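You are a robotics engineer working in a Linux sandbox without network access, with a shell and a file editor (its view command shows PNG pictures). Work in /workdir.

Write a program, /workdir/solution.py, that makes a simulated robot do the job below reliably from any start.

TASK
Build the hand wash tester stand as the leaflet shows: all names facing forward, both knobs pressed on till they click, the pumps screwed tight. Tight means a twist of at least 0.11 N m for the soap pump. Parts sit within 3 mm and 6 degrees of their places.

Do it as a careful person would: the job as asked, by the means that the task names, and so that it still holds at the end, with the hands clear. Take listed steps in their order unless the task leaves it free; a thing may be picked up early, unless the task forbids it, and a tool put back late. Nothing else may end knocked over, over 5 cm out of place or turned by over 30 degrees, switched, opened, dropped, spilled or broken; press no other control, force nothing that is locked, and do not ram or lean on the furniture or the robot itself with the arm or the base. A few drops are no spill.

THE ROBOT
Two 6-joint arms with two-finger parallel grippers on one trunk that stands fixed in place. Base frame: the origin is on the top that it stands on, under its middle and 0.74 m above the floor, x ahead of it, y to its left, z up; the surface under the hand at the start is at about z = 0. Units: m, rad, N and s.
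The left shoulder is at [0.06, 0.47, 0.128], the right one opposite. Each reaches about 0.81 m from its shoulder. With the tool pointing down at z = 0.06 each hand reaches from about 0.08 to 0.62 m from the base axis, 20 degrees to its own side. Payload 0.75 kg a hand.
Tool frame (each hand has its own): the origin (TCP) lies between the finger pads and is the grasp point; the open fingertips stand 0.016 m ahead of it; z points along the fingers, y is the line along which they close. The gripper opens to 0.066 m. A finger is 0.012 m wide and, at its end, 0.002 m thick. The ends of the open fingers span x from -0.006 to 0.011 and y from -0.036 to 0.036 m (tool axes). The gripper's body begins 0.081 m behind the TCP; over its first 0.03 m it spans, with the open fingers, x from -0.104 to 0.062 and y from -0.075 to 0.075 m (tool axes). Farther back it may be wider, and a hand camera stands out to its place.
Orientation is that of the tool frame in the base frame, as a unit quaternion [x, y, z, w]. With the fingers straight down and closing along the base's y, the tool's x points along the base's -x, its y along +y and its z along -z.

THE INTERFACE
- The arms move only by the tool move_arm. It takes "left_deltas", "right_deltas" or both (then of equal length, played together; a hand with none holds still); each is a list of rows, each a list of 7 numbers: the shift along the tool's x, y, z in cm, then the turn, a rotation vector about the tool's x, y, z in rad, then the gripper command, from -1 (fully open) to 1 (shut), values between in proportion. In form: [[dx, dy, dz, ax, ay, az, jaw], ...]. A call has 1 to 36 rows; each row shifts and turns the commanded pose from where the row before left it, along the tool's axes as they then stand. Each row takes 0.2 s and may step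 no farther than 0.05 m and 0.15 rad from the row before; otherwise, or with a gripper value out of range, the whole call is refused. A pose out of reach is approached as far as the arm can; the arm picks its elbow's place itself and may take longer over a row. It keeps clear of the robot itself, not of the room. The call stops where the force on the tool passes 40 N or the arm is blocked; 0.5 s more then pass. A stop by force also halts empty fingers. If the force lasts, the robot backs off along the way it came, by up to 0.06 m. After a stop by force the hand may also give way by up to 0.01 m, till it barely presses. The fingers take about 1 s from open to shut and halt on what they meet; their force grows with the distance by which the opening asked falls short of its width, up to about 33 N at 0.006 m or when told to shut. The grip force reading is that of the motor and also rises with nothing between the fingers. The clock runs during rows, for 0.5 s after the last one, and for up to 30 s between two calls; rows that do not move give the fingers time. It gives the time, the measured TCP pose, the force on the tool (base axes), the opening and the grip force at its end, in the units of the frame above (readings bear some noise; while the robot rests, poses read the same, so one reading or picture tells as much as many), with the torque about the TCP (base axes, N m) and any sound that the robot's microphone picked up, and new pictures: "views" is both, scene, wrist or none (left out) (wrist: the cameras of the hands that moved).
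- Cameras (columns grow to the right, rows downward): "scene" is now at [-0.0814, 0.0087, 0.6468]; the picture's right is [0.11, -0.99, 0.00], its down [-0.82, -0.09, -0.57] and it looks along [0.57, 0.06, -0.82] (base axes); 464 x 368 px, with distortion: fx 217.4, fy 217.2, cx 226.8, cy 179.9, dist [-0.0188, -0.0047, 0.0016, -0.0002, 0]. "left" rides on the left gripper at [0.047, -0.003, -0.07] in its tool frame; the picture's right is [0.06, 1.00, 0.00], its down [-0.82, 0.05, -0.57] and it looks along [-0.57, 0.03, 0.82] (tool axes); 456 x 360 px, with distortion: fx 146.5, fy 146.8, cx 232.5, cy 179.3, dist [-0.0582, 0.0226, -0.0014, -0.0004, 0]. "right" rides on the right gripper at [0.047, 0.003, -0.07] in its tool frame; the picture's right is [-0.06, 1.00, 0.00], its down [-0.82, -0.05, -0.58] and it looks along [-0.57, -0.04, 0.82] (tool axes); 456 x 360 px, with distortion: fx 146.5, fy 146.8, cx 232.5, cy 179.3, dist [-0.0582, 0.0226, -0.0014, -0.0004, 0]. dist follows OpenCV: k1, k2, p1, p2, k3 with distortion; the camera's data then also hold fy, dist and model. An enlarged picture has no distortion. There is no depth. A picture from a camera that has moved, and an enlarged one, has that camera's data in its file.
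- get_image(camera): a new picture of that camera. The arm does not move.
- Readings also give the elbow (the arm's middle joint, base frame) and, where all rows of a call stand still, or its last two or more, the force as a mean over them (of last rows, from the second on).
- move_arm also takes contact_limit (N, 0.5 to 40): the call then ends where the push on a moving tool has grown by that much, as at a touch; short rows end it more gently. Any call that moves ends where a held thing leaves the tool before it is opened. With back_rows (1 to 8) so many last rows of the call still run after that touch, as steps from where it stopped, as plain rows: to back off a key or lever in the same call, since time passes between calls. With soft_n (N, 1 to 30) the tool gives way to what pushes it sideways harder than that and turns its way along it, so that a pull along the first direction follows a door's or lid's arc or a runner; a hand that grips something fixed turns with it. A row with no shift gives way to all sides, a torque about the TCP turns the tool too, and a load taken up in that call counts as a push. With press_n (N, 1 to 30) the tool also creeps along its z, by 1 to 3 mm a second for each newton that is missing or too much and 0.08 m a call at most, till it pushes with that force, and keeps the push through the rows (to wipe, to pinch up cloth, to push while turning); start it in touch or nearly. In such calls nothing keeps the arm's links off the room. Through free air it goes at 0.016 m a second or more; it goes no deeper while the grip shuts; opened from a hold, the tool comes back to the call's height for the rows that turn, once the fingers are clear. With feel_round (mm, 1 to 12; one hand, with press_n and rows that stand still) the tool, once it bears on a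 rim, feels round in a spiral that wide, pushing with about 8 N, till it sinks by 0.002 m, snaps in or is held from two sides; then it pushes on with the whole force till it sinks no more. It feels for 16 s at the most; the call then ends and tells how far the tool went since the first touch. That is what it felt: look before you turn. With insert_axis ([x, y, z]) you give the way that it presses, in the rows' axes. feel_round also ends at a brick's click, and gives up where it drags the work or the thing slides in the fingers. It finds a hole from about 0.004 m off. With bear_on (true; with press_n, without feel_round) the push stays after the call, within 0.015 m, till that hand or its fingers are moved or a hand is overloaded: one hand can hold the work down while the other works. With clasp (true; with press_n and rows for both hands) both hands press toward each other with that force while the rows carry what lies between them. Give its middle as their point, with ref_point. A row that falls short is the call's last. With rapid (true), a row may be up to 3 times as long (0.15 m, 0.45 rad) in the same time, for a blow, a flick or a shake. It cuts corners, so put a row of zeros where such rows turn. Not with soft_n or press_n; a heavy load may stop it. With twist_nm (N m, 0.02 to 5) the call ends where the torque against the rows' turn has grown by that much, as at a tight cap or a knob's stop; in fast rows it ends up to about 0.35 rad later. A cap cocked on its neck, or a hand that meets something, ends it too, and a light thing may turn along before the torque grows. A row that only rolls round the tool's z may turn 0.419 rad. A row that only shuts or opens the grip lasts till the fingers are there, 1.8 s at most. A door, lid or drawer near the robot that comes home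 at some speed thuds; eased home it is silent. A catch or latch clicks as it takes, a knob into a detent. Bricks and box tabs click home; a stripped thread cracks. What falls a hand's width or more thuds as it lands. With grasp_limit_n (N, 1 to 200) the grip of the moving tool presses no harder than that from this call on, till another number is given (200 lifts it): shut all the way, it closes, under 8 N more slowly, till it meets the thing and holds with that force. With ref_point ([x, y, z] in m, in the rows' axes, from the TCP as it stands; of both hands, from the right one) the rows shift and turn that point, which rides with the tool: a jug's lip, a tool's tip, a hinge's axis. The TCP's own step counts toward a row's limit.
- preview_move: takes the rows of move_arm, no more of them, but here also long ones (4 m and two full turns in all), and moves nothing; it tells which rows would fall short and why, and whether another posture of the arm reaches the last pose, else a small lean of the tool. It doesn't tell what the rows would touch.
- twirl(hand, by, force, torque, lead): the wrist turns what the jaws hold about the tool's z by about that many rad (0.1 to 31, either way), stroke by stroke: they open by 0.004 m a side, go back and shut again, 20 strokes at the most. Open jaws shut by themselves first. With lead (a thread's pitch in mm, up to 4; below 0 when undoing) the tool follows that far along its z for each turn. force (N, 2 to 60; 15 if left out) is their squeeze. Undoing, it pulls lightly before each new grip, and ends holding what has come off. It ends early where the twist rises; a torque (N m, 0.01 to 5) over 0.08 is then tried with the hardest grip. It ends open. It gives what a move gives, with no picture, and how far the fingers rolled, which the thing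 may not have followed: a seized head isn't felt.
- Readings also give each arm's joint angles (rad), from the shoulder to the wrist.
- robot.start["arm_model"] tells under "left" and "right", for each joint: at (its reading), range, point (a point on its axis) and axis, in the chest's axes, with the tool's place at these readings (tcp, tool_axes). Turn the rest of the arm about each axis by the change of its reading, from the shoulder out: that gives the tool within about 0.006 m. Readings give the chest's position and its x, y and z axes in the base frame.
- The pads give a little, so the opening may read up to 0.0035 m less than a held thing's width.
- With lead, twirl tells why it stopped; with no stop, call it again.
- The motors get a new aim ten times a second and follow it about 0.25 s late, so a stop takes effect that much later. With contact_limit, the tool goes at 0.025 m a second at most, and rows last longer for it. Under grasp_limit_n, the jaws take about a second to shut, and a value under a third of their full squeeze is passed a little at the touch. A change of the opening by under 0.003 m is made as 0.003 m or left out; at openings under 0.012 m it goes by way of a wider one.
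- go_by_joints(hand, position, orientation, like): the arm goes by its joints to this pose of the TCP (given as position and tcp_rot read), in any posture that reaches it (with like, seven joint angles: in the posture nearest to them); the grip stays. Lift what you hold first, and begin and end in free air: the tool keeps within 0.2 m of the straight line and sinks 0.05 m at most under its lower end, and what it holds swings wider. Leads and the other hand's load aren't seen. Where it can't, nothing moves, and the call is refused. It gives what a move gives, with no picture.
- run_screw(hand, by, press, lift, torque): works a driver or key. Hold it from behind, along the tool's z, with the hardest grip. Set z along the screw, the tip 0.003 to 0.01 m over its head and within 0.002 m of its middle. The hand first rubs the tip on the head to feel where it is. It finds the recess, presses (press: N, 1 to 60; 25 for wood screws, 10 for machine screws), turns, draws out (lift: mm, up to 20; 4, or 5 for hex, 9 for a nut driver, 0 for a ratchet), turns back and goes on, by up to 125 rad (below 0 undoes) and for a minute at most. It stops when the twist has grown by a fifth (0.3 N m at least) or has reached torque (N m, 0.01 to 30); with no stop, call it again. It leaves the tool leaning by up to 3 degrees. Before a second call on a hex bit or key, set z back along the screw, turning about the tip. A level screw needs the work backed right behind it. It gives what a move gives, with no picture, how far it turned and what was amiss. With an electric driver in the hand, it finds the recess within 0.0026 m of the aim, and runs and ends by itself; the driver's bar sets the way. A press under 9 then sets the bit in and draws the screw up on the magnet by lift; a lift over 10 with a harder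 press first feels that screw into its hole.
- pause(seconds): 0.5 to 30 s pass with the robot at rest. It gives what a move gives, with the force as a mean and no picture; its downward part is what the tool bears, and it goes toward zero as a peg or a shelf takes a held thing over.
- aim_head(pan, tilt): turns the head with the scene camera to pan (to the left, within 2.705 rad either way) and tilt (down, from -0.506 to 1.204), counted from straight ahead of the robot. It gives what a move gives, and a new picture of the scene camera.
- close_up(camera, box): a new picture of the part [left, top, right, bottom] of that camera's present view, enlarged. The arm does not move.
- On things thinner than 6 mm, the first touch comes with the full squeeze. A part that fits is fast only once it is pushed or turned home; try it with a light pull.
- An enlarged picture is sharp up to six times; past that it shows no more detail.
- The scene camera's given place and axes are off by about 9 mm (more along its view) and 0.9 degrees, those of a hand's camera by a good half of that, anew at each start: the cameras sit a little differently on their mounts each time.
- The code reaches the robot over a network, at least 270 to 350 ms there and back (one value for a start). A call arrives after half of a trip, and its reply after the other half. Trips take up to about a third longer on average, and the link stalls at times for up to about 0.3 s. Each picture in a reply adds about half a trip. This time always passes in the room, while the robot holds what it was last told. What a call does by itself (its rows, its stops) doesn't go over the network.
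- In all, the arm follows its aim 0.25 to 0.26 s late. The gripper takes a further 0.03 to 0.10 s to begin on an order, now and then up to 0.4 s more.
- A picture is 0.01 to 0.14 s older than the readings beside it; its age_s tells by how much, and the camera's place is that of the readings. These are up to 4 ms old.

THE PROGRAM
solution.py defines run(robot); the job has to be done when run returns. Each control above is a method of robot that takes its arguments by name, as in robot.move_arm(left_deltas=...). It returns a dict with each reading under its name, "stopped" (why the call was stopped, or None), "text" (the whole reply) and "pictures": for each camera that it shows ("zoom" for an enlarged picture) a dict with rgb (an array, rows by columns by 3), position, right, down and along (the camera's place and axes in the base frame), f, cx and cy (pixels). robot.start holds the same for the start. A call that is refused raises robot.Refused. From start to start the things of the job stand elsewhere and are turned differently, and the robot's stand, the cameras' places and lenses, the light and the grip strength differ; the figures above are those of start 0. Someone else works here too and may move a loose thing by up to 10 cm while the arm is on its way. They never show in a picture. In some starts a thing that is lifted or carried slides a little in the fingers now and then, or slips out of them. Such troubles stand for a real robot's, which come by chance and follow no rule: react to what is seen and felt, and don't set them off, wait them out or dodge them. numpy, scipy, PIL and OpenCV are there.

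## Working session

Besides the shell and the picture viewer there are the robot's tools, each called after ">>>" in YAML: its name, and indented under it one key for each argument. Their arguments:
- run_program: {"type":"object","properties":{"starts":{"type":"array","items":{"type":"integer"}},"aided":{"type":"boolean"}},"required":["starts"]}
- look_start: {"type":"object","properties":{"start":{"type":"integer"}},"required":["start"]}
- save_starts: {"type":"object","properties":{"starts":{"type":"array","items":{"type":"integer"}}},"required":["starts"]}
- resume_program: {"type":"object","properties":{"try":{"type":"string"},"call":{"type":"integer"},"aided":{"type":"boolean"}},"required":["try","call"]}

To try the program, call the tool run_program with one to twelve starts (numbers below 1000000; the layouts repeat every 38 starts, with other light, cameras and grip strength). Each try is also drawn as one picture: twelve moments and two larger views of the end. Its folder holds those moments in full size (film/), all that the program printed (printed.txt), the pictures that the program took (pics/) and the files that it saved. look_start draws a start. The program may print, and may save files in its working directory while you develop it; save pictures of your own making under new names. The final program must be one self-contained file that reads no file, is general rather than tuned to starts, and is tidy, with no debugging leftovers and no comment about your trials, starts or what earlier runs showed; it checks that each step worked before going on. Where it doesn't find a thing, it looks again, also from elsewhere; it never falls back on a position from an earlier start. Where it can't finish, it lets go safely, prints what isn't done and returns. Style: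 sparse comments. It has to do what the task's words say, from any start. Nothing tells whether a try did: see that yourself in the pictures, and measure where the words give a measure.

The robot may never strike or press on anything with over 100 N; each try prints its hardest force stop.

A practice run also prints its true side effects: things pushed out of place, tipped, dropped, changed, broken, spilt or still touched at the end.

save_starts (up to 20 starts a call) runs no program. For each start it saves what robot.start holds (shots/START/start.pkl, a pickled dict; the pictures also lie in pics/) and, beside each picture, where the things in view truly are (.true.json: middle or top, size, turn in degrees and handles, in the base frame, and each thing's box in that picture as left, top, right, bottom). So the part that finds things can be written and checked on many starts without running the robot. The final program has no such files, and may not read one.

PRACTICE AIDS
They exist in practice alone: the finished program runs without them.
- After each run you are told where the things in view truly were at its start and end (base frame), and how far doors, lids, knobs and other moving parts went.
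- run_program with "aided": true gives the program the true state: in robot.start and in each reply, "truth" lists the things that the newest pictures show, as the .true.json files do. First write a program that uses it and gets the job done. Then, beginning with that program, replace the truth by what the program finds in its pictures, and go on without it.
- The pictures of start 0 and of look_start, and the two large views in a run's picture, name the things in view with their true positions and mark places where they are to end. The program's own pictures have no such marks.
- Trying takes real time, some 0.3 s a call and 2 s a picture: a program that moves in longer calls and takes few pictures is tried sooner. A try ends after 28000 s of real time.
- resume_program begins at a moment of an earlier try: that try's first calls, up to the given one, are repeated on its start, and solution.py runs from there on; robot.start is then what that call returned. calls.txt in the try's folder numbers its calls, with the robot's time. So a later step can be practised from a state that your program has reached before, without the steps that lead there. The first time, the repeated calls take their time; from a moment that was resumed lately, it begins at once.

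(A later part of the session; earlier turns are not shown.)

```bash
cd /workdir; cat src/70_plan.py src/80_handling.py
```

```text
# ---------------------------------------------------------------- choosing grasps

WIDE, NARROW = 0.014, 0.008  # how much wider than a thing the fingers open


def way_out(kind, pose):
    """The lift that frees a thing from where it rests."""
    return pose[:3, 2] * kind.hover if pose[2, 2] > 0.9 else 0.04 * Z


def usable(thing, grasps):
    """The grasps in which the hand touches the thing with its pads alone."""
    solids, good = [(solid, np.eye(4)) for solid in thing.shape.solids], np.zeros(len(grasps), bool)
    for width in np.unique(thing.kind.widths[thing.kind.widths < OPEN]):
        chosen = thing.kind.width(grasps) == width
        hands = inv(grasps[chosen]) @ shift(np.outer([0, -0.01, -0.025], Z))[:, None]
        good[chosen] = clearance(place_balls(hands, hand_balls(width + 0.004)), solids, 0.002, floor=False).min(0) > 0
    return grasps[good]


def merits(room, arm, thing, poses, grasps, slack=NARROW):
    """How good each grasp is for taking or leaving the thing at each pose; -inf where it can't be done."""
    kind = thing.kind
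    grace = (len(grasps) == 1) + min(thing.failures / 4, 0.75)  # for a grasp that is chosen already, or hard to find
    least_gap, least_leeway = 0.001 - 0.002 * grace, 0.06 - 0.05 * min(grace, 1.2)
    tools = poses[:, None] @ inv(grasps)
    merit = np.full(tools.shape[:2], -np.inf)
    level = np.abs(tools[..., 2, 1]) < (0.2 if kind.sides and not thing.crooked else 0.55)
    for width in np.unique(kind.widths):
        chosen = level & (tools[..., 2, 2] < -0.1) & (kind.width(grasps) == width)
        if not chosen.any():
            continue
        _, first, copies = np.unique(tools[chosen].round(4).reshape(-1, 16) + 0.0, True, True, axis=0)
        tool, lift = tools[chosen][first], way_out(kind, poses[0])
        q = arm.solve(np.array([tool @ shift(-f * kind.standoff * Z) for f in (0, 0.25, 0.55, 1)]
                               + [shift(f * lift) @ tool for f in (0.5, 1)]))
        leeway = np.minimum(arm.leeway(q).min(0), 0.9 - np.abs(q - q[0]).max((0, 2)))
        gap, reached = np.full(len(tool), -1.0), leeway > least_leeway
        if reached.any():
            balls = arm.balls(q[:, reached], width + slack) * [1, 1, 1, 1.15]
            gap[reached] = clearance(balls, room.obstacles(thing), 0.012).min(0)
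        worth = (np.log(np.maximum(gap, 3e-4) / 0.012) + 0.5 * np.log(np.clip(leeway, 1e-3, 0.35) / 0.35)
                 - 0.7 * between(tool[:, :3, 2], -Z) ** 2 - 3 * np.abs(tool[:, 2, 1]) - 0.1 * np.abs(q[0, :, 3])
                 - 0.3 * (tool @ arm.mount)[:, 2, 2] - 0.5 * (width < 0.015) + 1000 * np.minimum(gap, 0))
        merit[chosen] = np.where(gap > least_gap, worth, -np.inf)[copies.ravel()]
    hold = kind.hold(grasps)
    held = (grasps @ shift(kind.holds[hold]))[:, :3, 3]
    if kind is PUMP:  # its tube should be in view
        merit -= 4 * np.maximum(0.7 - between(grasps[:, :3, 2], arm.mount[:3, 3] - held), 0)
    return merit - 300 * (held[:, 2] - kind.depth) - 2.5 * (hold > 0)


def best_carry(room, thing, takes, poses):
    """For each pose the best way to bring the thing there: (merit, arm, grasp)."""
    best = [(-np.inf, None, None)] * len(poses)
    for arm, (grasps, taking) in takes.items():
        if len(grasps):
            total = merits(room, arm, thing, poses, grasps) + taking
            best = [max(old, (row.max(), arm, grasps[row.argmax()]), key=lambda way: way[0]) for old, row in zip(best, total)]
    return best


def feasible(room, thing, poses):
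    """For each arm the grasps that work at any of the poses, and their merits. Failures shuffle their order."""
    grasps, ways, rng = usable(thing, thing.kind.grasps), {}, np.random.default_rng(thing.failures)
    for arm in room.arms:
        merit = merits(room, arm, thing, poses, grasps).max(0) + rng.normal(0, 0.2 * max(thing.failures - 1, 0), len(grasps))
        ways[arm] = grasps[merit > -np.inf], merit[merit > -np.inf]
    return ways


def firm(kind, ways):
    """Only the grasps that serve to put a thing in its place."""
    return {arm: [column[(kind.hold(way[0]) == 0) & (np.abs(way[0][:, 1, 2]) < 0.7)] for column in way] for arm, way in ways.items()}


def free_spots(room, thing):
    """Places to set a thing down, those first that both arms reach well."""
    points, radius = table_grid(0.02), min(thing.kind.radius, 0.055)
    balls = np.append(points + 0.02 * Z, np.full((len(points), 1), 0.7 * radius if thing.kind is BOTTLE else radius), 1)
    gaps = clearance(balls[:, None], room.obstacles(thing), floor=False)
    reach = np.max([norm(points - arm.shoulder, axis=1) for arm in room.arms], 0)
    spots = []
    for k in np.argsort(np.maximum(reach, 0.55) - 3 * gaps):
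        if gaps[k] > 0.015 and points[k, 0] > 0.09 and all(norm(points[k] - other) > 0.05 for other in spots):
            spots.append(points[k])
    return spots[:20]


def staging_poses(room, thing, spot, rest):
    poses = shift(spot) @ spin(Z, circle(12)) @ rest
    free = clearance(place_balls(poses, thing.kind.balls), room.obstacles(thing), floor=False) > 0.004
    return poses[free & (carry(rest, thing.shape.corners)[:, 2].min() > -0.004)]


def plan_detour(room, thing, takes, goals):
    """Where to set a thing down so that it can be taken anew and brought to its place: (arm, grasp, pose)."""
    kind, wants, options = thing.kind, firm(thing.kind, feasible(room, thing, goals)), []
    rests = [kind.resting(rest @ face) for rest in kind.rests[:1 if kind is PUMP else 2] for face in kind.faces]
    rests = list({tuple(rest[2].round(3)): rest for rest in rests if kind is not BOTTLE or rest[2, 2] > 0.9}.values())
    for spot in free_spots(room, thing):
        for rest in rests:
            poses = staging_poses(room, thing, spot, rest)
            there = best_carry(room, thing, takes, poses) if len(poses) else []
            if any(arm for _, arm, _ in there):
                upright = rest[2, :3] @ goals[0, 2, :3]
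                options += [(merit + max(onward[0], -30) + 2 * upright, arm, grasp, pose) for (merit, arm, grasp), onward, pose
                            in zip(there, best_carry(room, thing, wants, poses), poses) if arm]
        if sum(option[0] > -7 for option in options) > 8:
            break
    if not options:
        raise Failed(f"no hand can move the {thing.name}")
    note("detour", max(o[0] for o in options), len(options))
    return max(options, key=lambda option: option[0])[1:]


def free_seats(room, thing):
    """The poses on the base that the thing may end in."""
    kind = thing.kind
    if kind.sides:
        return thing.seat @ (kind.faces if kind is BAR else inv(kind.faces[[np.argmax(thing.evidence)]]))
    taken = [other.seat[0, 3] for other in room.all(kind) if other.placed]
    xs = [x for x in (POST_X if kind is KNOB else POCKET_X) if not np.isclose(x * MM, taken).any()]
    return np.concatenate([seat(x, ROW_Y, THREAD_TOP if kind is PUMP else BAR_Z + BAR_THICKNESS) @ spin(Z, circle(24)) for x in xs])


def plan(room, thing, takes, direct=True):
    """The next carry: (arm, grasp, seat, None), or (arm, grasp, None, a pose on the table) if it needs a new grasp."""
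    seats = free_seats(room, thing)
    goals = room.base.pose @ seats
    carries = best_carry(room, thing, firm(thing.kind, takes), goals)
    ways = [(merit + 15 * norm(goal[:3, 3] - arm.shoulder) * (thing.kind is PUMP), arm, grasp, seat, None)
            for (merit, arm, grasp), goal, seat in zip(carries, goals, seats) if arm]
    if ways and direct and thing.front_known:
        return max(ways, key=lambda way: way[0])[1:]
    arm, grasp, pose = plan_detour(room, thing, takes, goals)
    return arm, grasp, None, pose


# ---------------------------------------------------------------- taking and placing

def refit(room, thing, view, pose, spreads, axes=np.eye(3)):
    """Fits a thing that most likely is at `pose`. The farther off a fit lies, the better it has to be."""
    kind, pivot = thing.kind, carry(pose, thing.kind.holds[0])

    def sight(spread, tone):
        return Sight(view, kind.shape, tone, Guess(pose, spread, pivot, axes), screens=room.screens(thing))

    def unmoved(tone):
        result = sight(np.minimum(spreads[0], (1, 1, 1, 0.3, 0.3, 0.3)), tone)
        fit([result], (1.5, 1, 0.8))
        return result

    still = unmoved(thing.tone)
    if still.coloured and 0.3 < still.share < 0.8:  # in deep shade its edges show no colour
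        still = max(still, unmoved("metal"), key=lambda option: option.share)
    old_edges = still.pixels(np.vstack([still.points, kind.shape.ridges]))
    for spread, tries in zip(spreads, (1,) if still.share > 0.8 else (16,) if still.share > 0.42 else (16, 150)):
        moved = fit_from_many(sight(spread, thing.tone), tries)
        change = offset(pose, moved.thing.pose, pivot) / np.repeat([0.004, 8 * DEG], 3)
        margin = 0.45 if kind is KNOB else min(0.12 + 0.04 * change @ change, 0.3)
        new_edges = np.sum(norm(moved.pixels(moved.points)[moved.good, None] - old_edges, axis=2).min(1) > 2.5)
        if moved.share > max(still.share + margin, 0.6 if kind is PUMP else 0.68) and (new_edges if kind is TILE else moved.count) > 10:
            return moved
    return still


def check_hold(arm):
    if arm.opening < arm.held.kind.width(arm.grasp) - 0.008:
        thing, arm.held = arm.held, None
        thing.lose(arm.pose[:3, 3])
        raise Failed(f"the {thing.name} slipped out of the fingers")


def see_held(room, arm, view):
    """Updates how the held thing sits in the fingers. Returns what it hides."""
    check_hold(arm)
    thing = arm.held
    sight = refit(room, thing, view, view.tool @ arm.grasp, [(4, 0.6, 4, 1.5, 8, 1.5), (7, 0.6, 7, 1.5, 22, 1.5)], view.tool[:3, :3])
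    note("held", thing.name, sight.share, sight.count, offset(arm.grasp, inv(view.tool) @ sight.thing.pose, carry(arm.grasp, thing.kind.holds[0])) / U6, show=[sight])
    thing.quality = sight.share
    if sight.share > 0.55:
        arm.grasp = inv(view.tool) @ sight.thing.pose
    return [(solid, view.tool @ arm.grasp) for solid in thing.shape.solids]


def reach_in(arm, tool, opening, distance):
    """Moves the fingers along their own line to a pose."""
    near = tool @ shift(-0.008 * Z)
    arm.jaw = opening
    arm.glide(tool @ shift(-distance * Z), near, step=0.008, dwell=2, contact_limit=18)
    arm.learn(near)
    arm.glide(tool, start=near, step=0.003)
    note("at grasp", offset(tool, arm.pose, tool[:3, 3]) / U6)


def take(room, arm, thing, grasp):
    kind, width = thing.kind, thing.kind.width(grasp)
    arm.jaw = OPEN
    visit(room, arm, thing.pose @ inv(grasp) @ shift(-kind.standoff * Z))
    if not measure(room, thing, arm.shoot(thing.corners, 25), 6):
        raise Lost(thing)
    slacks = [s for s in np.linspace(NARROW, WIDE, 4) if merits(room, arm, thing, thing.pose[None], grasp[None], s) > -np.inf]
    if not slacks or not len(usable(thing, grasp[None])):
        raise Failed(f"the {thing.name} needs another grasp")
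    tool = thing.pose @ inv(grasp)
    reach_in(arm, tool, width + slacks[-1], 0.85 * kind.standoff)
    arm.grip(0, grasp_limit_n=200)
    note("gripped", thing.name, arm.opening * 1000, arm.reading("gripper_force"))
    if not -0.005 < arm.opening - width < 0.003:
        raise Failed(f"the fingers missed the {thing.name}")
    slid = carry(inv(arm.pose) @ thing.pose - grasp, kind.holds[kind.hold(grasp)])
    arm.held, arm.grasp, arm.origin = thing, shift(slid * [1, 0, 1]) @ grasp, shift(way_out(kind, thing.pose)) @ tool
    thing.pose, thing.crooked, thing.tumbled = None, False, False
    arm.glide(arm.origin, step=0.008)
    see_held(room, arm, arm.shoot())


def let_go(arm, distance):
    thing, arm.held = arm.held, None
    if thing:
        thing.pose = arm.pose @ arm.grasp
    arm.grip(arm.opening + NARROW + MM)
    arm.glide(arm.pose @ shift(-distance * Z), step=0.01)


def look_at_stand(room, arm):
    view = arm.shoot()
    if not see_base(room, view, see_held(room, arm, view) if arm.held else ()):
        raise Lost(room.base)


def check_seat(room, arm, thing):
    """Looks closely whether a thing sits in its place."""
    sight = refit(room, thing, arm.shoot(thing.corners, 15), thing.pose, [(2, 2, 4, 5, 5, 3), (3, 3, 6, 12, 12, 5)])
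    error = offset(thing.pose, sight.thing.pose, thing.middle)
    note("seated", thing.name, sight.share, sight.cover, error / U6, show=[sight])
    if sight.count < 0.5 * (sight.outline.sum() - 15):
        raise Lost(thing)
    if norm(error[:2]) > 0.004 or error[2] > 0.0028 or norm(error[3:]) > 5.5 * DEG:
        thing.pose, thing.placed, thing.done, thing.crooked = sight.thing.pose, False, False, True
        raise Failed(f"the {thing.name} sits badly")


def inspect(room, base):
    """A last look at the tiles, which nothing locks in their slots."""
    target, front = (base.pose @ seat(0, SLOT_Y, BASE_TOP))[:3, 3], unit(Z - base.pose[:3, 1])
    arm, pose = best_viewpoint(room, target, (0.2, 0.27), lambda eyes: 3 * unit(eyes - target) @ front, base.failures)
    arm.jaw = OPEN
    visit(room, arm, pose)
    if not see_base(room, arm.shoot(base.corners)):
        raise Lost(base)
    for tile in room.all(TILE):
        check_seat(room, arm, tile)
    base.done = True


def push_till_click(arm, clicks):
    """Pushes straight down, harder and harder, till more than so many clicks have been heard."""
    start = arm.pose
    with suppress(Failed):
        for force in (7, 12, 17, 22, 26, 30, 33, 34):
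            if arm.link.clicks == clicks and (start - arm.pose)[2, 3] < 0.01:
                arm.lean(force * Z)
                note("lean", arm.reading("contact_force"), (arm.pose - start)[:3, 3] / MM)
    arm.take_over()
    return arm.link.clicks > clicks


def feel_in(arm, place, start, width):
    """Lowers the held thing from just over its place and feels it in. True if it gets there."""
    kind, home = arm.held.kind, place @ inv(arm.grasp)

    def miss():
        return offset(home, arm.pose, place[:3, 3])

    inward = 0.001 * unit((arm.shoulder - home[:3, 3]) * [1, 1, 0])  # a push sends the soft arm outward
    arm.glide(*[shift(inward + (kind.entry + h) * Z) @ home for h in (0.007, -0.006)], start=start, step=0.003)
    note("before", miss() / U6)
    on_rim = miss()[2] > kind.entry - 0.004
    if on_rim:
        arm.press(10, feel_round=width)
    if not on_rim or kind.sides and miss()[2] > 0.003:
        arm.press(10, 2 * DEG * bool(kind.sides) * np.sin(np.arange(1, 13) * np.pi / 3), arm.pose[2, :3])
    note("felt", miss() / U6, arm.opening * 1000)
    check_hold(arm)
    return miss()[2] < (0.003 if kind is PUMP else 0.0055) and norm(miss()[:2]) < 0.0075


def insert(room, arm, seat):
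    """Lines the held thing up over its seat by the hand's camera and puts it in."""
    thing, kind, clicks = arm.held, arm.held.kind, room.link.clicks

    def tool_at(height):
        return room.base.pose @ seat @ shift(height * Z) @ inv(arm.grasp)

    def look():
        """Returns how far beside its seat the thing points."""
        look_at_stand(room, arm)
        if thing.quality < 0.38 or np.any(np.abs(offset(planned, tool_at(0), planned[:3, 3])) > np.repeat([0.01, 6 * DEG], 3)):
            raise Failed(f"the {thing.name} has slid in the fingers")
        return norm(offset(tool_at(0), arm.pose, carry(room.base.pose @ seat, kind.shape.corners[:, 2].min() * Z))[:2])

    def go_to(*heights):
        arm.glide(*map(tool_at, heights), step=0.006, dwell=2)
        arm.learn(tool_at(heights[-1]))

    planned = tool_at(0)
    visit(room, arm, tool_at(kind.hover))
    for attempt in range(3):
        for _ in range(4):
            if look() < 0.0035 or kind is not PUMP:  # a pump's tube enters from up here
                break
            go_to(kind.hover + 0.008, kind.hover)
        top = tool_at(kind.entry + 0.012)
        go_to(0.95 * kind.hover, kind.entry + 0.012)
        if look() < 0.009 and (arm.pose - top)[2, 3] < 0.011 and feel_in(arm, room.base.pose @ seat, top, 6 + attempt):
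            thing.done = kind is KNOB and push_till_click(arm, clicks)
            thing.seat, thing.placed = seat, True
            let_go(arm, kind.standoff)
            room.put_base(room.base.pose)
            if kind.sides:
                arm.grip(OPEN)
                look_at_stand(room, arm)
                check_seat(room, arm, thing)
            return
        arm.glide(shift(0.6 * kind.entry * Z) @ arm.pose, tool_at(kind.hover), step=0.006)
    raise Failed(f"the {thing.name} won't go in")


def set_down(room, arm, pose):
    thing, kind = arm.held, arm.held.kind
    visit(room, arm, shift(0.035 * Z) @ pose @ inv(arm.grasp))
    see_held(room, arm, arm.shoot())
    near = shift(0.008 * Z) @ pose @ inv(arm.grasp)
    arm.glide(near, step=0.006, dwell=2)
    arm.learn(near)
    arm.glide(shift(-0.0095 * Z) @ near, start=near, step=0.003)
    let_go(arm, kind.standoff)
    arm.grip(OPEN)
    thing.pose, thing.rest = pose, kind.resting(pose)
    if not measure(room, thing, arm.shoot(thing.corners, 25), 5):
        raise Lost(thing)


def bring(room, thing):
    """Moves a thing to its seat, or else to a place from where that can be done."""
    fresh = not room.bearer
    if fresh:
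        if thing.pose is None:
            raise Failed(f"the {thing.name} is nowhere to be seen")
        find_front(room, thing)
        arm, grasp, _, _ = plan(room, thing, feasible(room, thing, thing.pose[None]))
        note("take", thing.name, arm.name, thing.middle, (thing.pose @ inv(grasp))[:3, 2])
        take(room, arm, thing, grasp)
    arm = room.bearer
    _, _, seat, pose = plan(room, thing, {arm: (arm.grasp[None], np.zeros(1))}, fresh or thing.failures % 2)
    if seat is None:
        note("stage", pose[:3, 3])
        thing.detours += 1
        set_down(room, arm, pose)
    else:
        note("insert", seat[0, 3], (room.base.pose @ seat @ inv(arm.grasp))[:3, 2])
        insert(room, arm, seat)


def check_name(room, thing):
    """Reads once more, on the stand, which way a name faces."""
    thing.evidence = np.where(thing.kind.faces[:, 2, 2] > 0, 0.3 * thing.evidence, -10)
    measure(room, thing, room.head.shoot(thing.corners, 4), 1)
    note("name", thing.name, thing.evidence)
    if thing.evidence.argmax():
        read_faces(room, thing)
    room.put_base(room.base.pose)
    if thing.evidence.max() > thing.evidence[0] + 1:
        thing.placed, thing.crooked = False, True
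        raise Failed(f"the name on the {thing.name} doesn't face forward")
    thing.done = True


def from_above(room, arm, thing, height, angles, opening):
    """Upright poses of the pads' middle over a thing on the stand, and their joint angles; only the free ones."""
    tools = shift(thing.pose[:3, 3] + height * Z) @ spin(Z, angles) @ spin(Y, np.pi) @ shift(-PADS)
    q = arm.solve(tools)
    free = (arm.leeway(q - arm.zero) > 0.02) & (clearance(arm.balls(q, opening), room.obstacles(thing)) > 0)
    return tools[free], q[free]


def nearest_arm(room, thing, height, opening):
    for arm in sorted(room.arms, key=lambda arm: norm(arm.shoulder - thing.middle)):
        if len(from_above(room, arm, thing, height, circle(12), opening)[0]):
            return arm
    raise Failed(f"no hand reaches over the {thing.name}")


def press_home(room, knob):
    """Pushes a knob that hasn't clicked with the fingertips."""
    arm, clicks = nearest_arm(room, knob, 0.034, 0.006), room.link.clicks
    tools, q = from_above(room, arm, knob, 0.034, circle(12), 0.006)
    tool, before, arm.jaw = tools[np.argmin(np.abs(q[:, 5]))], knob.middle, 0.006
    visit(room, arm, shift(0.05 * Z) @ tool)
    look_at_stand(room, arm)
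    reach_in(arm, shift(knob.middle - before) @ tool, 0.006, 0.04)
    knob.done = push_till_click(arm, clicks)
    arm.glide(shift(0.05 * Z) @ tool)
    if not knob.done:
        knob.placed, knob.crooked = not knob.failures % 2, True
        raise Failed("the knob didn't click")
```

```bash
cd /workdir; cat src/85_screwing.py src/90_job.py; cat exp/debug.py
```

```text
# ---------------------------------------------------------------- screwing pumps on

THREAD, PITCH, COLLAR = 4 * np.pi, 0.004 / (2 * np.pi), 0.022
SNUG, TIGHT = 0.16, 0.24  # N m; well over the 0.11 asked for, as the wrist's friction blurs the reading


def nozzle_angle(pump):
    """How far the nozzle of a pump on the stand is turned from the front, anticlockwise."""
    return wrap(heading(pump.seat[:3, 0]) + (pump.nozzle or 0))


def advance(room, pump, angle, threaded):
    """Books a clockwise turn of a pump on the stand."""
    pump.wound = max(pump.wound + angle * threaded, 0)
    height = THREAD_TOP * MM - min(pump.wound, THREAD) * PITCH
    pump.seat = shift((*pump.seat[:2, 3], height)) @ spin(Z, nozzle_angle(pump) - angle)
    pump.pose, pump.nozzle = room.base.pose @ pump.seat, 0


def see_pump(room, arm, pump):
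    """Looks down on a pump on its bottle: where its nozzle points, and whether it sits straight."""
    look_at_stand(room, arm)
    advance(room, pump, 0, False)
    view, screens = arm.shoot(carry(pump.pose, cage(26, 26, 0, 42, 0, 2)[:, :3])), room.screens(pump)
    spread, tries = ((1.5, 1.5, 3, 1, 1, 0), 16) if pump.wound > 5 else ((2.5, 2.5, 4, 8, 8, 0), 60)
    body = fit_from_many(Sight(view, PUMP.shape, "white", Guess(pump.pose, spread), screens=screens), tries)
    find_nozzle(pump, body)
    whole = Sight(view, pump_shape(0), "white", Guess(body.thing.pose @ spin(Z, pump.nozzle or 0), (1, 1, 1, 1, 1, 8)), screens=screens)
    fit([whole], (2, 1.2, 0.8))
    error, pump.nozzle = offset(pump.pose, whole.thing.pose, pump.pose[:3, 3]), 0
    note("pump", body.share, whole.share, error / U6, show=[whole])
    pump.crooked |= whole.share < 0.45 or between(whole.thing.pose[:3, 2], Z) > 6 * DEG
    if whole.share > 0.45 or not pump.wound:
        advance(room, pump, -error[5], pump.wound > 0)


def over_collar(room, arm, pump, aiming):
    """Where to grip the collar, beside the nozzle, and by how much the wrist has to roll to bring that to the front."""
    angles = heading(pump.pose[:3, 1]) + (pump.nozzle or 0) + np.add.outer([0, np.pi], np.linspace(-0.3, 0.3, 13)).ravel()
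    tools, q = from_above(room, arm, pump, COLLAR, angles, 0.042)
    if not len(tools):
        raise Failed("no hand reaches over that pump")
    ways = [(max(wrist, 0.5 - wrist, abs(wrist + angle)) + 0.2 * abs(angle) if aiming else wrist, tool, angle)
            for tool, wrist in zip(tools, q[:, 5]) for angle in nozzle_angle(pump) % (2 * np.pi) - np.array([0, 2 * np.pi])]
    return min(ways, key=lambda way: way[0])[1:]


def stroke_left(arm):
    return JOINT_HIGH[5] - 0.02 + arm.zero[5] - arm.q[5]


def roll(room, arm, pump, angle, pace, twist):
    """Turns the gripped collar along its thread. True if that ends because the twist has grown by so much."""
    start = arm.q[5]
    angle = np.clip(angle, JOINT_LOW[5] + arm.zero[5] - start, stroke_left(arm))
    reply = arm.press(3, np.linspace(0, angle, int(abs(angle) / pace) + 4)[1:], twist_nm=twist, ref_point=PADS.tolist())
    advance(room, pump, arm.q[5] - start, True)
    note("rolled", arm.q[5] - start, pump.wound, (carry(arm.pose, PADS) - pump.pose[:3, 3] - COLLAR * Z) / MM, arm.reading("torque")[2])
    if arm.opening < 0.026:
        raise Failed("the fingers came off the pump")
    return "torque" in (reply["stopped"] or "")


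def reseat(room, arm, pump, angle):
    """Takes the gripped pump off its thread, turns it clockwise by the angle and sets it on again."""
    start, place = arm.pose, pump.pose

    def tool_at(height, angle):
        return place @ shift(height * Z) @ spin(Z, -angle) @ inv(arm.grasp)

    arm.held, arm.grasp, pump.crooked = pump, inv(start) @ place, True
    arm.grasp[1, 3] = 0
    try:
        arm.glide(tool_at(0.007, 0), step=0.003)
        back = max(-0.5, JOINT_LOW[5] - 0.05 - arm.q[5])
        arm.glide(tool_at(0.009, back), start=tool_at(0.007, 0))
        note("pulled", (arm.pose - start)[2, 3] / MM, arm.reading("contact_force"))
        if (arm.pose - start)[2, 3] < 0.003:
            raise Failed("the pump doesn't come off its thread")
        top = tool_at(0.02, angle)
        arm.glide(*[tool_at(0.026, a) for a in np.linspace(back, angle, 7)], top, dwell=2)
        arm.learn(top)
        advance(room, pump, angle, False)
        pump.crooked = not feel_in(arm, pump.pose, top, 6)
    finally:
        arm.held = None


def wind(room, arm, pump):
    """One stroke with the collar gripped: fast while the thread runs free, slowly at its end. True if it is tight."""
    early = pump.wound < THREAD - 0.45 and roll(room, arm, pump, THREAD - 0.3 - pump.wound, 0.12, SNUG)
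    twist = SNUG if pump.wound < THREAD - 1 else TIGHT
    if twist == TIGHT:
        arm.grip(0, grasp_limit_n=200)
    start, stops = carry(arm.pose, PADS), 0
    while stops < 2:
        if stroke_left(arm) < 0.3 or norm((carry(arm.pose, PADS) - start)[:2]) > 0.003:  # slipping pads roll aside
            return False
        stops = stops + 1 if roll(room, arm, pump, np.clip(THREAD + 0.22 - pump.wound, 0.3, 0.55), 0.037, twist) else 0
    if early and pump.wound < 0.4 * THREAD:
        roll(room, arm, pump, -pump.wound, 0.08, 0.14)
        pump.wound, pump.crooked = 0, True
        raise Failed("the pump jams on its thread")
    return True


def screw(room, pump):
    """Screws a pump tight, with a new grip for each stroke. It starts facing forward, so it ends that way too."""
    arm, above, tight = nearest_arm(room, pump, COLLAR, 0.042), shift(0.05 * Z), False
    arm.jaw = OPEN
    visit(room, arm, above @ over_collar(room, arm, pump, not pump.wound)[0])
    for stroke in range(13):
        see_pump(room, arm, pump)
        if tight:
            pump.done = True
            return
        askew = pump.aimings < 4 and abs(nozzle_angle(pump)) > (3 + pump.aimings ** 2) * DEG
        aiming = not pump.wound and (askew or pump.crooked and stroke < 3)
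        tool, angle = over_collar(room, arm, pump, aiming)
        room.travel(arm, above @ tool, 0.008)
        reach_in(arm, tool, 0.042, 0.045)
        arm.grip(0, grasp_limit_n=200 if aiming else 20)
        note("collar", arm.opening * 1000, (arm.pose - tool)[:3, 3] / MM, nozzle_angle(pump), pump.wound, aiming)
        if not 0.026 < arm.opening < 0.033:
            raise Failed("the fingers missed the pump's collar")
        if aiming:
            pump.aimings += 1
            reseat(room, arm, pump, angle)
        else:
            tight = wind(room, arm, pump)
        let_go(arm, 0.05)
    raise Failed("the pump doesn't get tight")


# ---------------------------------------------------------------- the job

def get_ready(room):
    room.park()
    room.head.wide = View(room.link.call("aim_head", pan=0, tilt=1.0)["pictures"]["scene"])
    find_leaflet(room)
    find_base(room)
    if not calibrate(room, room.base):
        raise Failed("the hands' pictures of the base don't agree")
    find_leaflet(room)
    room.ready = True


def next_thing(room):
    """In the leaflet's order; within a step, far places first, and things that gave trouble last."""
    for kind in PARTS + (BASE,):
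        things = [thing for thing in room.all(kind) if not thing.done]
        if things:
            def rank(thing):
                far = carry(room.base.pose, thing.seat[:3, 3])[1] if kind.name_zone and room.base.pose is not None else 0
                return thing.failures + thing.detours - 3 * (thing.placed or thing.lost_at is not None), far
            return room.bearer.held if room.bearer else min(things, key=rank)


def work_on(room, thing):
    if room.bearer:
        check_base(room)
        see_held(room, room.bearer, room.bearer.shoot())
    else:
        refresh(room, thing)
    checkpoint(room)  # note(
    if thing is room.base:
        inspect(room, thing)
    elif not thing.placed:
        bring(room, thing)
    elif thing.kind is BAR:
        thing.done = True
    else:
        {KNOB: press_home, PUMP: screw}.get(thing.kind, check_name)(room, thing)


def recover(room):
    """Frees the hands after a failed step. A thing that is still held stays in the hand."""
    for arm in room.arms:
        with suppress(Failed):
            arm.take_over()
            if arm.held:
                arm.grip(0)
                check_hold(arm)
        for _ in range(4 if arm.held else 2):
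            with suppress(Failed):
                if arm.pose[2, 3] < 0.2:
                    if not arm.held and arm.jaw < arm.opening - 0.002:
                        arm.grip(arm.opening + NARROW)
                    arm.glide(shift(0.025 * Z) @ arm.pose if arm.held else arm.pose @ shift(-0.03 * Z))


def leave(room):
    """Puts down what is still held and takes the hands away."""
    arm = room.bearer
    if arm:
        with suppress(Failed):
            visit(room, arm, arm.origin)
            arm.glide(shift(-way_out(arm.held.kind, arm.origin @ arm.grasp)) @ arm.origin, step=0.005, contact_limit=18)
        with suppress(Failed):
            let_go(arm, 0.06)
    for arm in room.arms:
        with suppress(Failed):
            room.park(arm)


def carry_out(room):
    while thing := next_thing(room) if room.ready else room.base:
        if thing.failures + thing.detours > 14:
            return
        try:
            work_on(room, thing) if room.ready else get_ready(room)
        except Failed as failure:
            print(f"{thing.name}: {failure}")
            note("FAILED", thing.name, str(failure))
            thing.failures += 1
            recover(room)


def run(robot):
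    room = Room(robot)
    for arm in room.arms:
        arm.take_over()
    carry_out(room)
    leave(room)
    undone = [thing.name for thing in room.things if thing.kind in PARTS and not thing.done]
    print("The stand is built." if room.base.done else "Not done: " + ", ".join(undone + ["the last check"]))
    finale(room)  # note(
import pickle, time, os
np.set_printoptions(precision=2,suppress=True,linewidth=220)
U6=np.array([MM]*3+[DEG]*3)
LOG=[]; _out=open('debug.txt','w'); _now=[0,0]; TRUTH={}; _n=[0]; _t0=time.time()
def note(*a,show=None):
    tag=''
    if show:
        _n[0]+=1; tag='#%d'%_n[0]; im=(np.clip(show[0].view.rgb/2,0,1)**0.7*255).astype(np.uint8)
        for si in show:
            if not len(getattr(si,'points',[])): continue
            uv=si.pixels(si.points); good=getattr(si,'good',[])
            if len(good)!=len(uv): good=np.ones(len(uv),bool)
            for p,g in zip(uv,good): cv2.circle(im,tuple(int(x) for x in np.clip(p*16,-1e5,1e5)),9,(0,255,0) if g else (255,0,0),-1,cv2.LINE_AA,4)
        cv2.putText(im,tag+' '+' '.join(x for x in a if isinstance(x,str)),(2,12),0,.45,(255,255,0))
        os.makedirs('fits',exist_ok=True); si=show[0]; v=si.view
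        if hasattr(v,'raw'): pickle.dump(dict(a=a,raw=dict(v.raw,rgb=cv2.imencode('.png',v.raw['rgb'])[1]),pose=v.pose,tool=getattr(v,'tool',None),fingers=[(x.corners,p) for x,p in v.fingers],tone=si.tone_name,guess=si.thing.__dict__,screens=[(x.corners,p) for x,p in si.screens],truth=TRUTH.get('now')),open('fits/%03d.pkl'%_n[0],'wb'))
        cv2.imwrite('fits/%03d.jpg'%_n[0],im[...,::-1],[1,93])
    print('[%d %.0fs]'%tuple(_now)+tag,*[round(float(x),3) if isinstance(x,(float,np.floating)) else x for x in a],file=_out,flush=True)
_call=Link.call
def _logged(self,name,**k):
    _now[0]+=1
    r=_call(self,name,**k); _now[1]=self.state['time_s']
    if 'truth' in r: TRUTH['now']=r['truth']; TRUTH.setdefault('all',{}).update({(t['name'],*t['centre']):t for t in r['truth']})
    extra=[l for l in r['text'].split('\n') if not l.startswith(('left_','right_','chest','head pan','time_s','left joints allow','right joints allow')) and 'times; it has' not in l and l.strip()]
    if extra and name not in('get_image','go_by_joints','aim_head'): note('   >>',name,{a:b for a,b in k.items() if 'deltas' not in a and a!='insert_axis'},' | '.join(extra).replace('; the commanded pose is now the measured one','.').replace('it sank and bears again, or is held from two sides','SANK').replace(' tool went since the first touch',''))
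    return r
Link.call=_logged
def frozen(x):
    if isinstance(x,View): return dict(x.__dict__,rgb=x.rgb.astype(np.float16),fingers=[(s.corners,p) for s,p in x.fingers],maps={},raw=None)
    return type(x)(frozen(y) for y in x) if isinstance(x,(list,tuple)) else x
def dump(room):
    pickle.dump(dict(log=frozen(LOG),truth=list(TRUTH.get('all',{}).values()),things=[(t.name,t.pose,t.evidence) for t in room.things]),open('log.pkl','wb'))
    note('real time',time.time()-_t0,'cpu',time.process_time())
_AK=('zero','mount','nominal_mount','aim','jaw','bias','grasp','wide','origin')
def checkpoint(room):
    th=[{k:v for k,v in t.__dict__.items() if k!='kind'} for t in room.things]
    arms=[dict({k:frozen(getattr(a,k)) for k in _AK},held=room.things.index(a.held) if a.held else None) for a in room.arms]
    pickle.dump((th,arms,room.head.error,frozen(room.head.wide)),open('cp_%d.pkl'%_now[0],'wb')); note('CHECKPOINT',_now[0])
def thawed(d):
    v=View.__new__(View); v.__dict__.update(d); v.rgb=v.rgb.astype(np.float32); v.fingers=[(Solid(c),p) for c,p in d['fingers']]; v.maps={}; return v
def restore(robot,run,call):
    th,arms,err,wide=pickle.load(open('/workdir/runs/%s/cp_%d.pkl'%(run,call),'rb'))
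    class R: start=pickle.load(open('/workdir/shots/4/start.pkl','rb'))
    room=Room(R); room.link.robot=robot; room.link.state=robot.start; _now[0]=call
    room.link.call('pause',seconds=.5); room.unseen=[]; room.ready=True
    for t,d in zip(room.things,th): t.__dict__.update(d)
    for a,d in zip(room.arms,arms): a.__dict__.update(d); a.wide=thawed(d['wide']); a.held=None if d['held'] is None else room.things[d['held']]
    room.head.error,room.head.wide=err,thawed(wide)
    return room
def pump_truth(room,t):
    if 'now' not in TRUTH: return ''
    r=room.link.call('get_image',camera='scene')
    x=min([x for x in r['truth'] if 'pump' in x['name']],key=lambda x:norm(np.array(x['centre'])-t.middle)); return x['centre'],x['yaw'],x['tilt']
def finale(room):
    checkpoint(room)
    if room.base.pose is not None:
        v=room.head.shoot(carry(room.base.pose,cage(160,55,0,140,0,2)[:,:3]),0); cv2.imwrite('end.png',v.raw['rgb'][...,::-1])
    note('END real',time.time()-_t0,'cpu',time.process_time())
```

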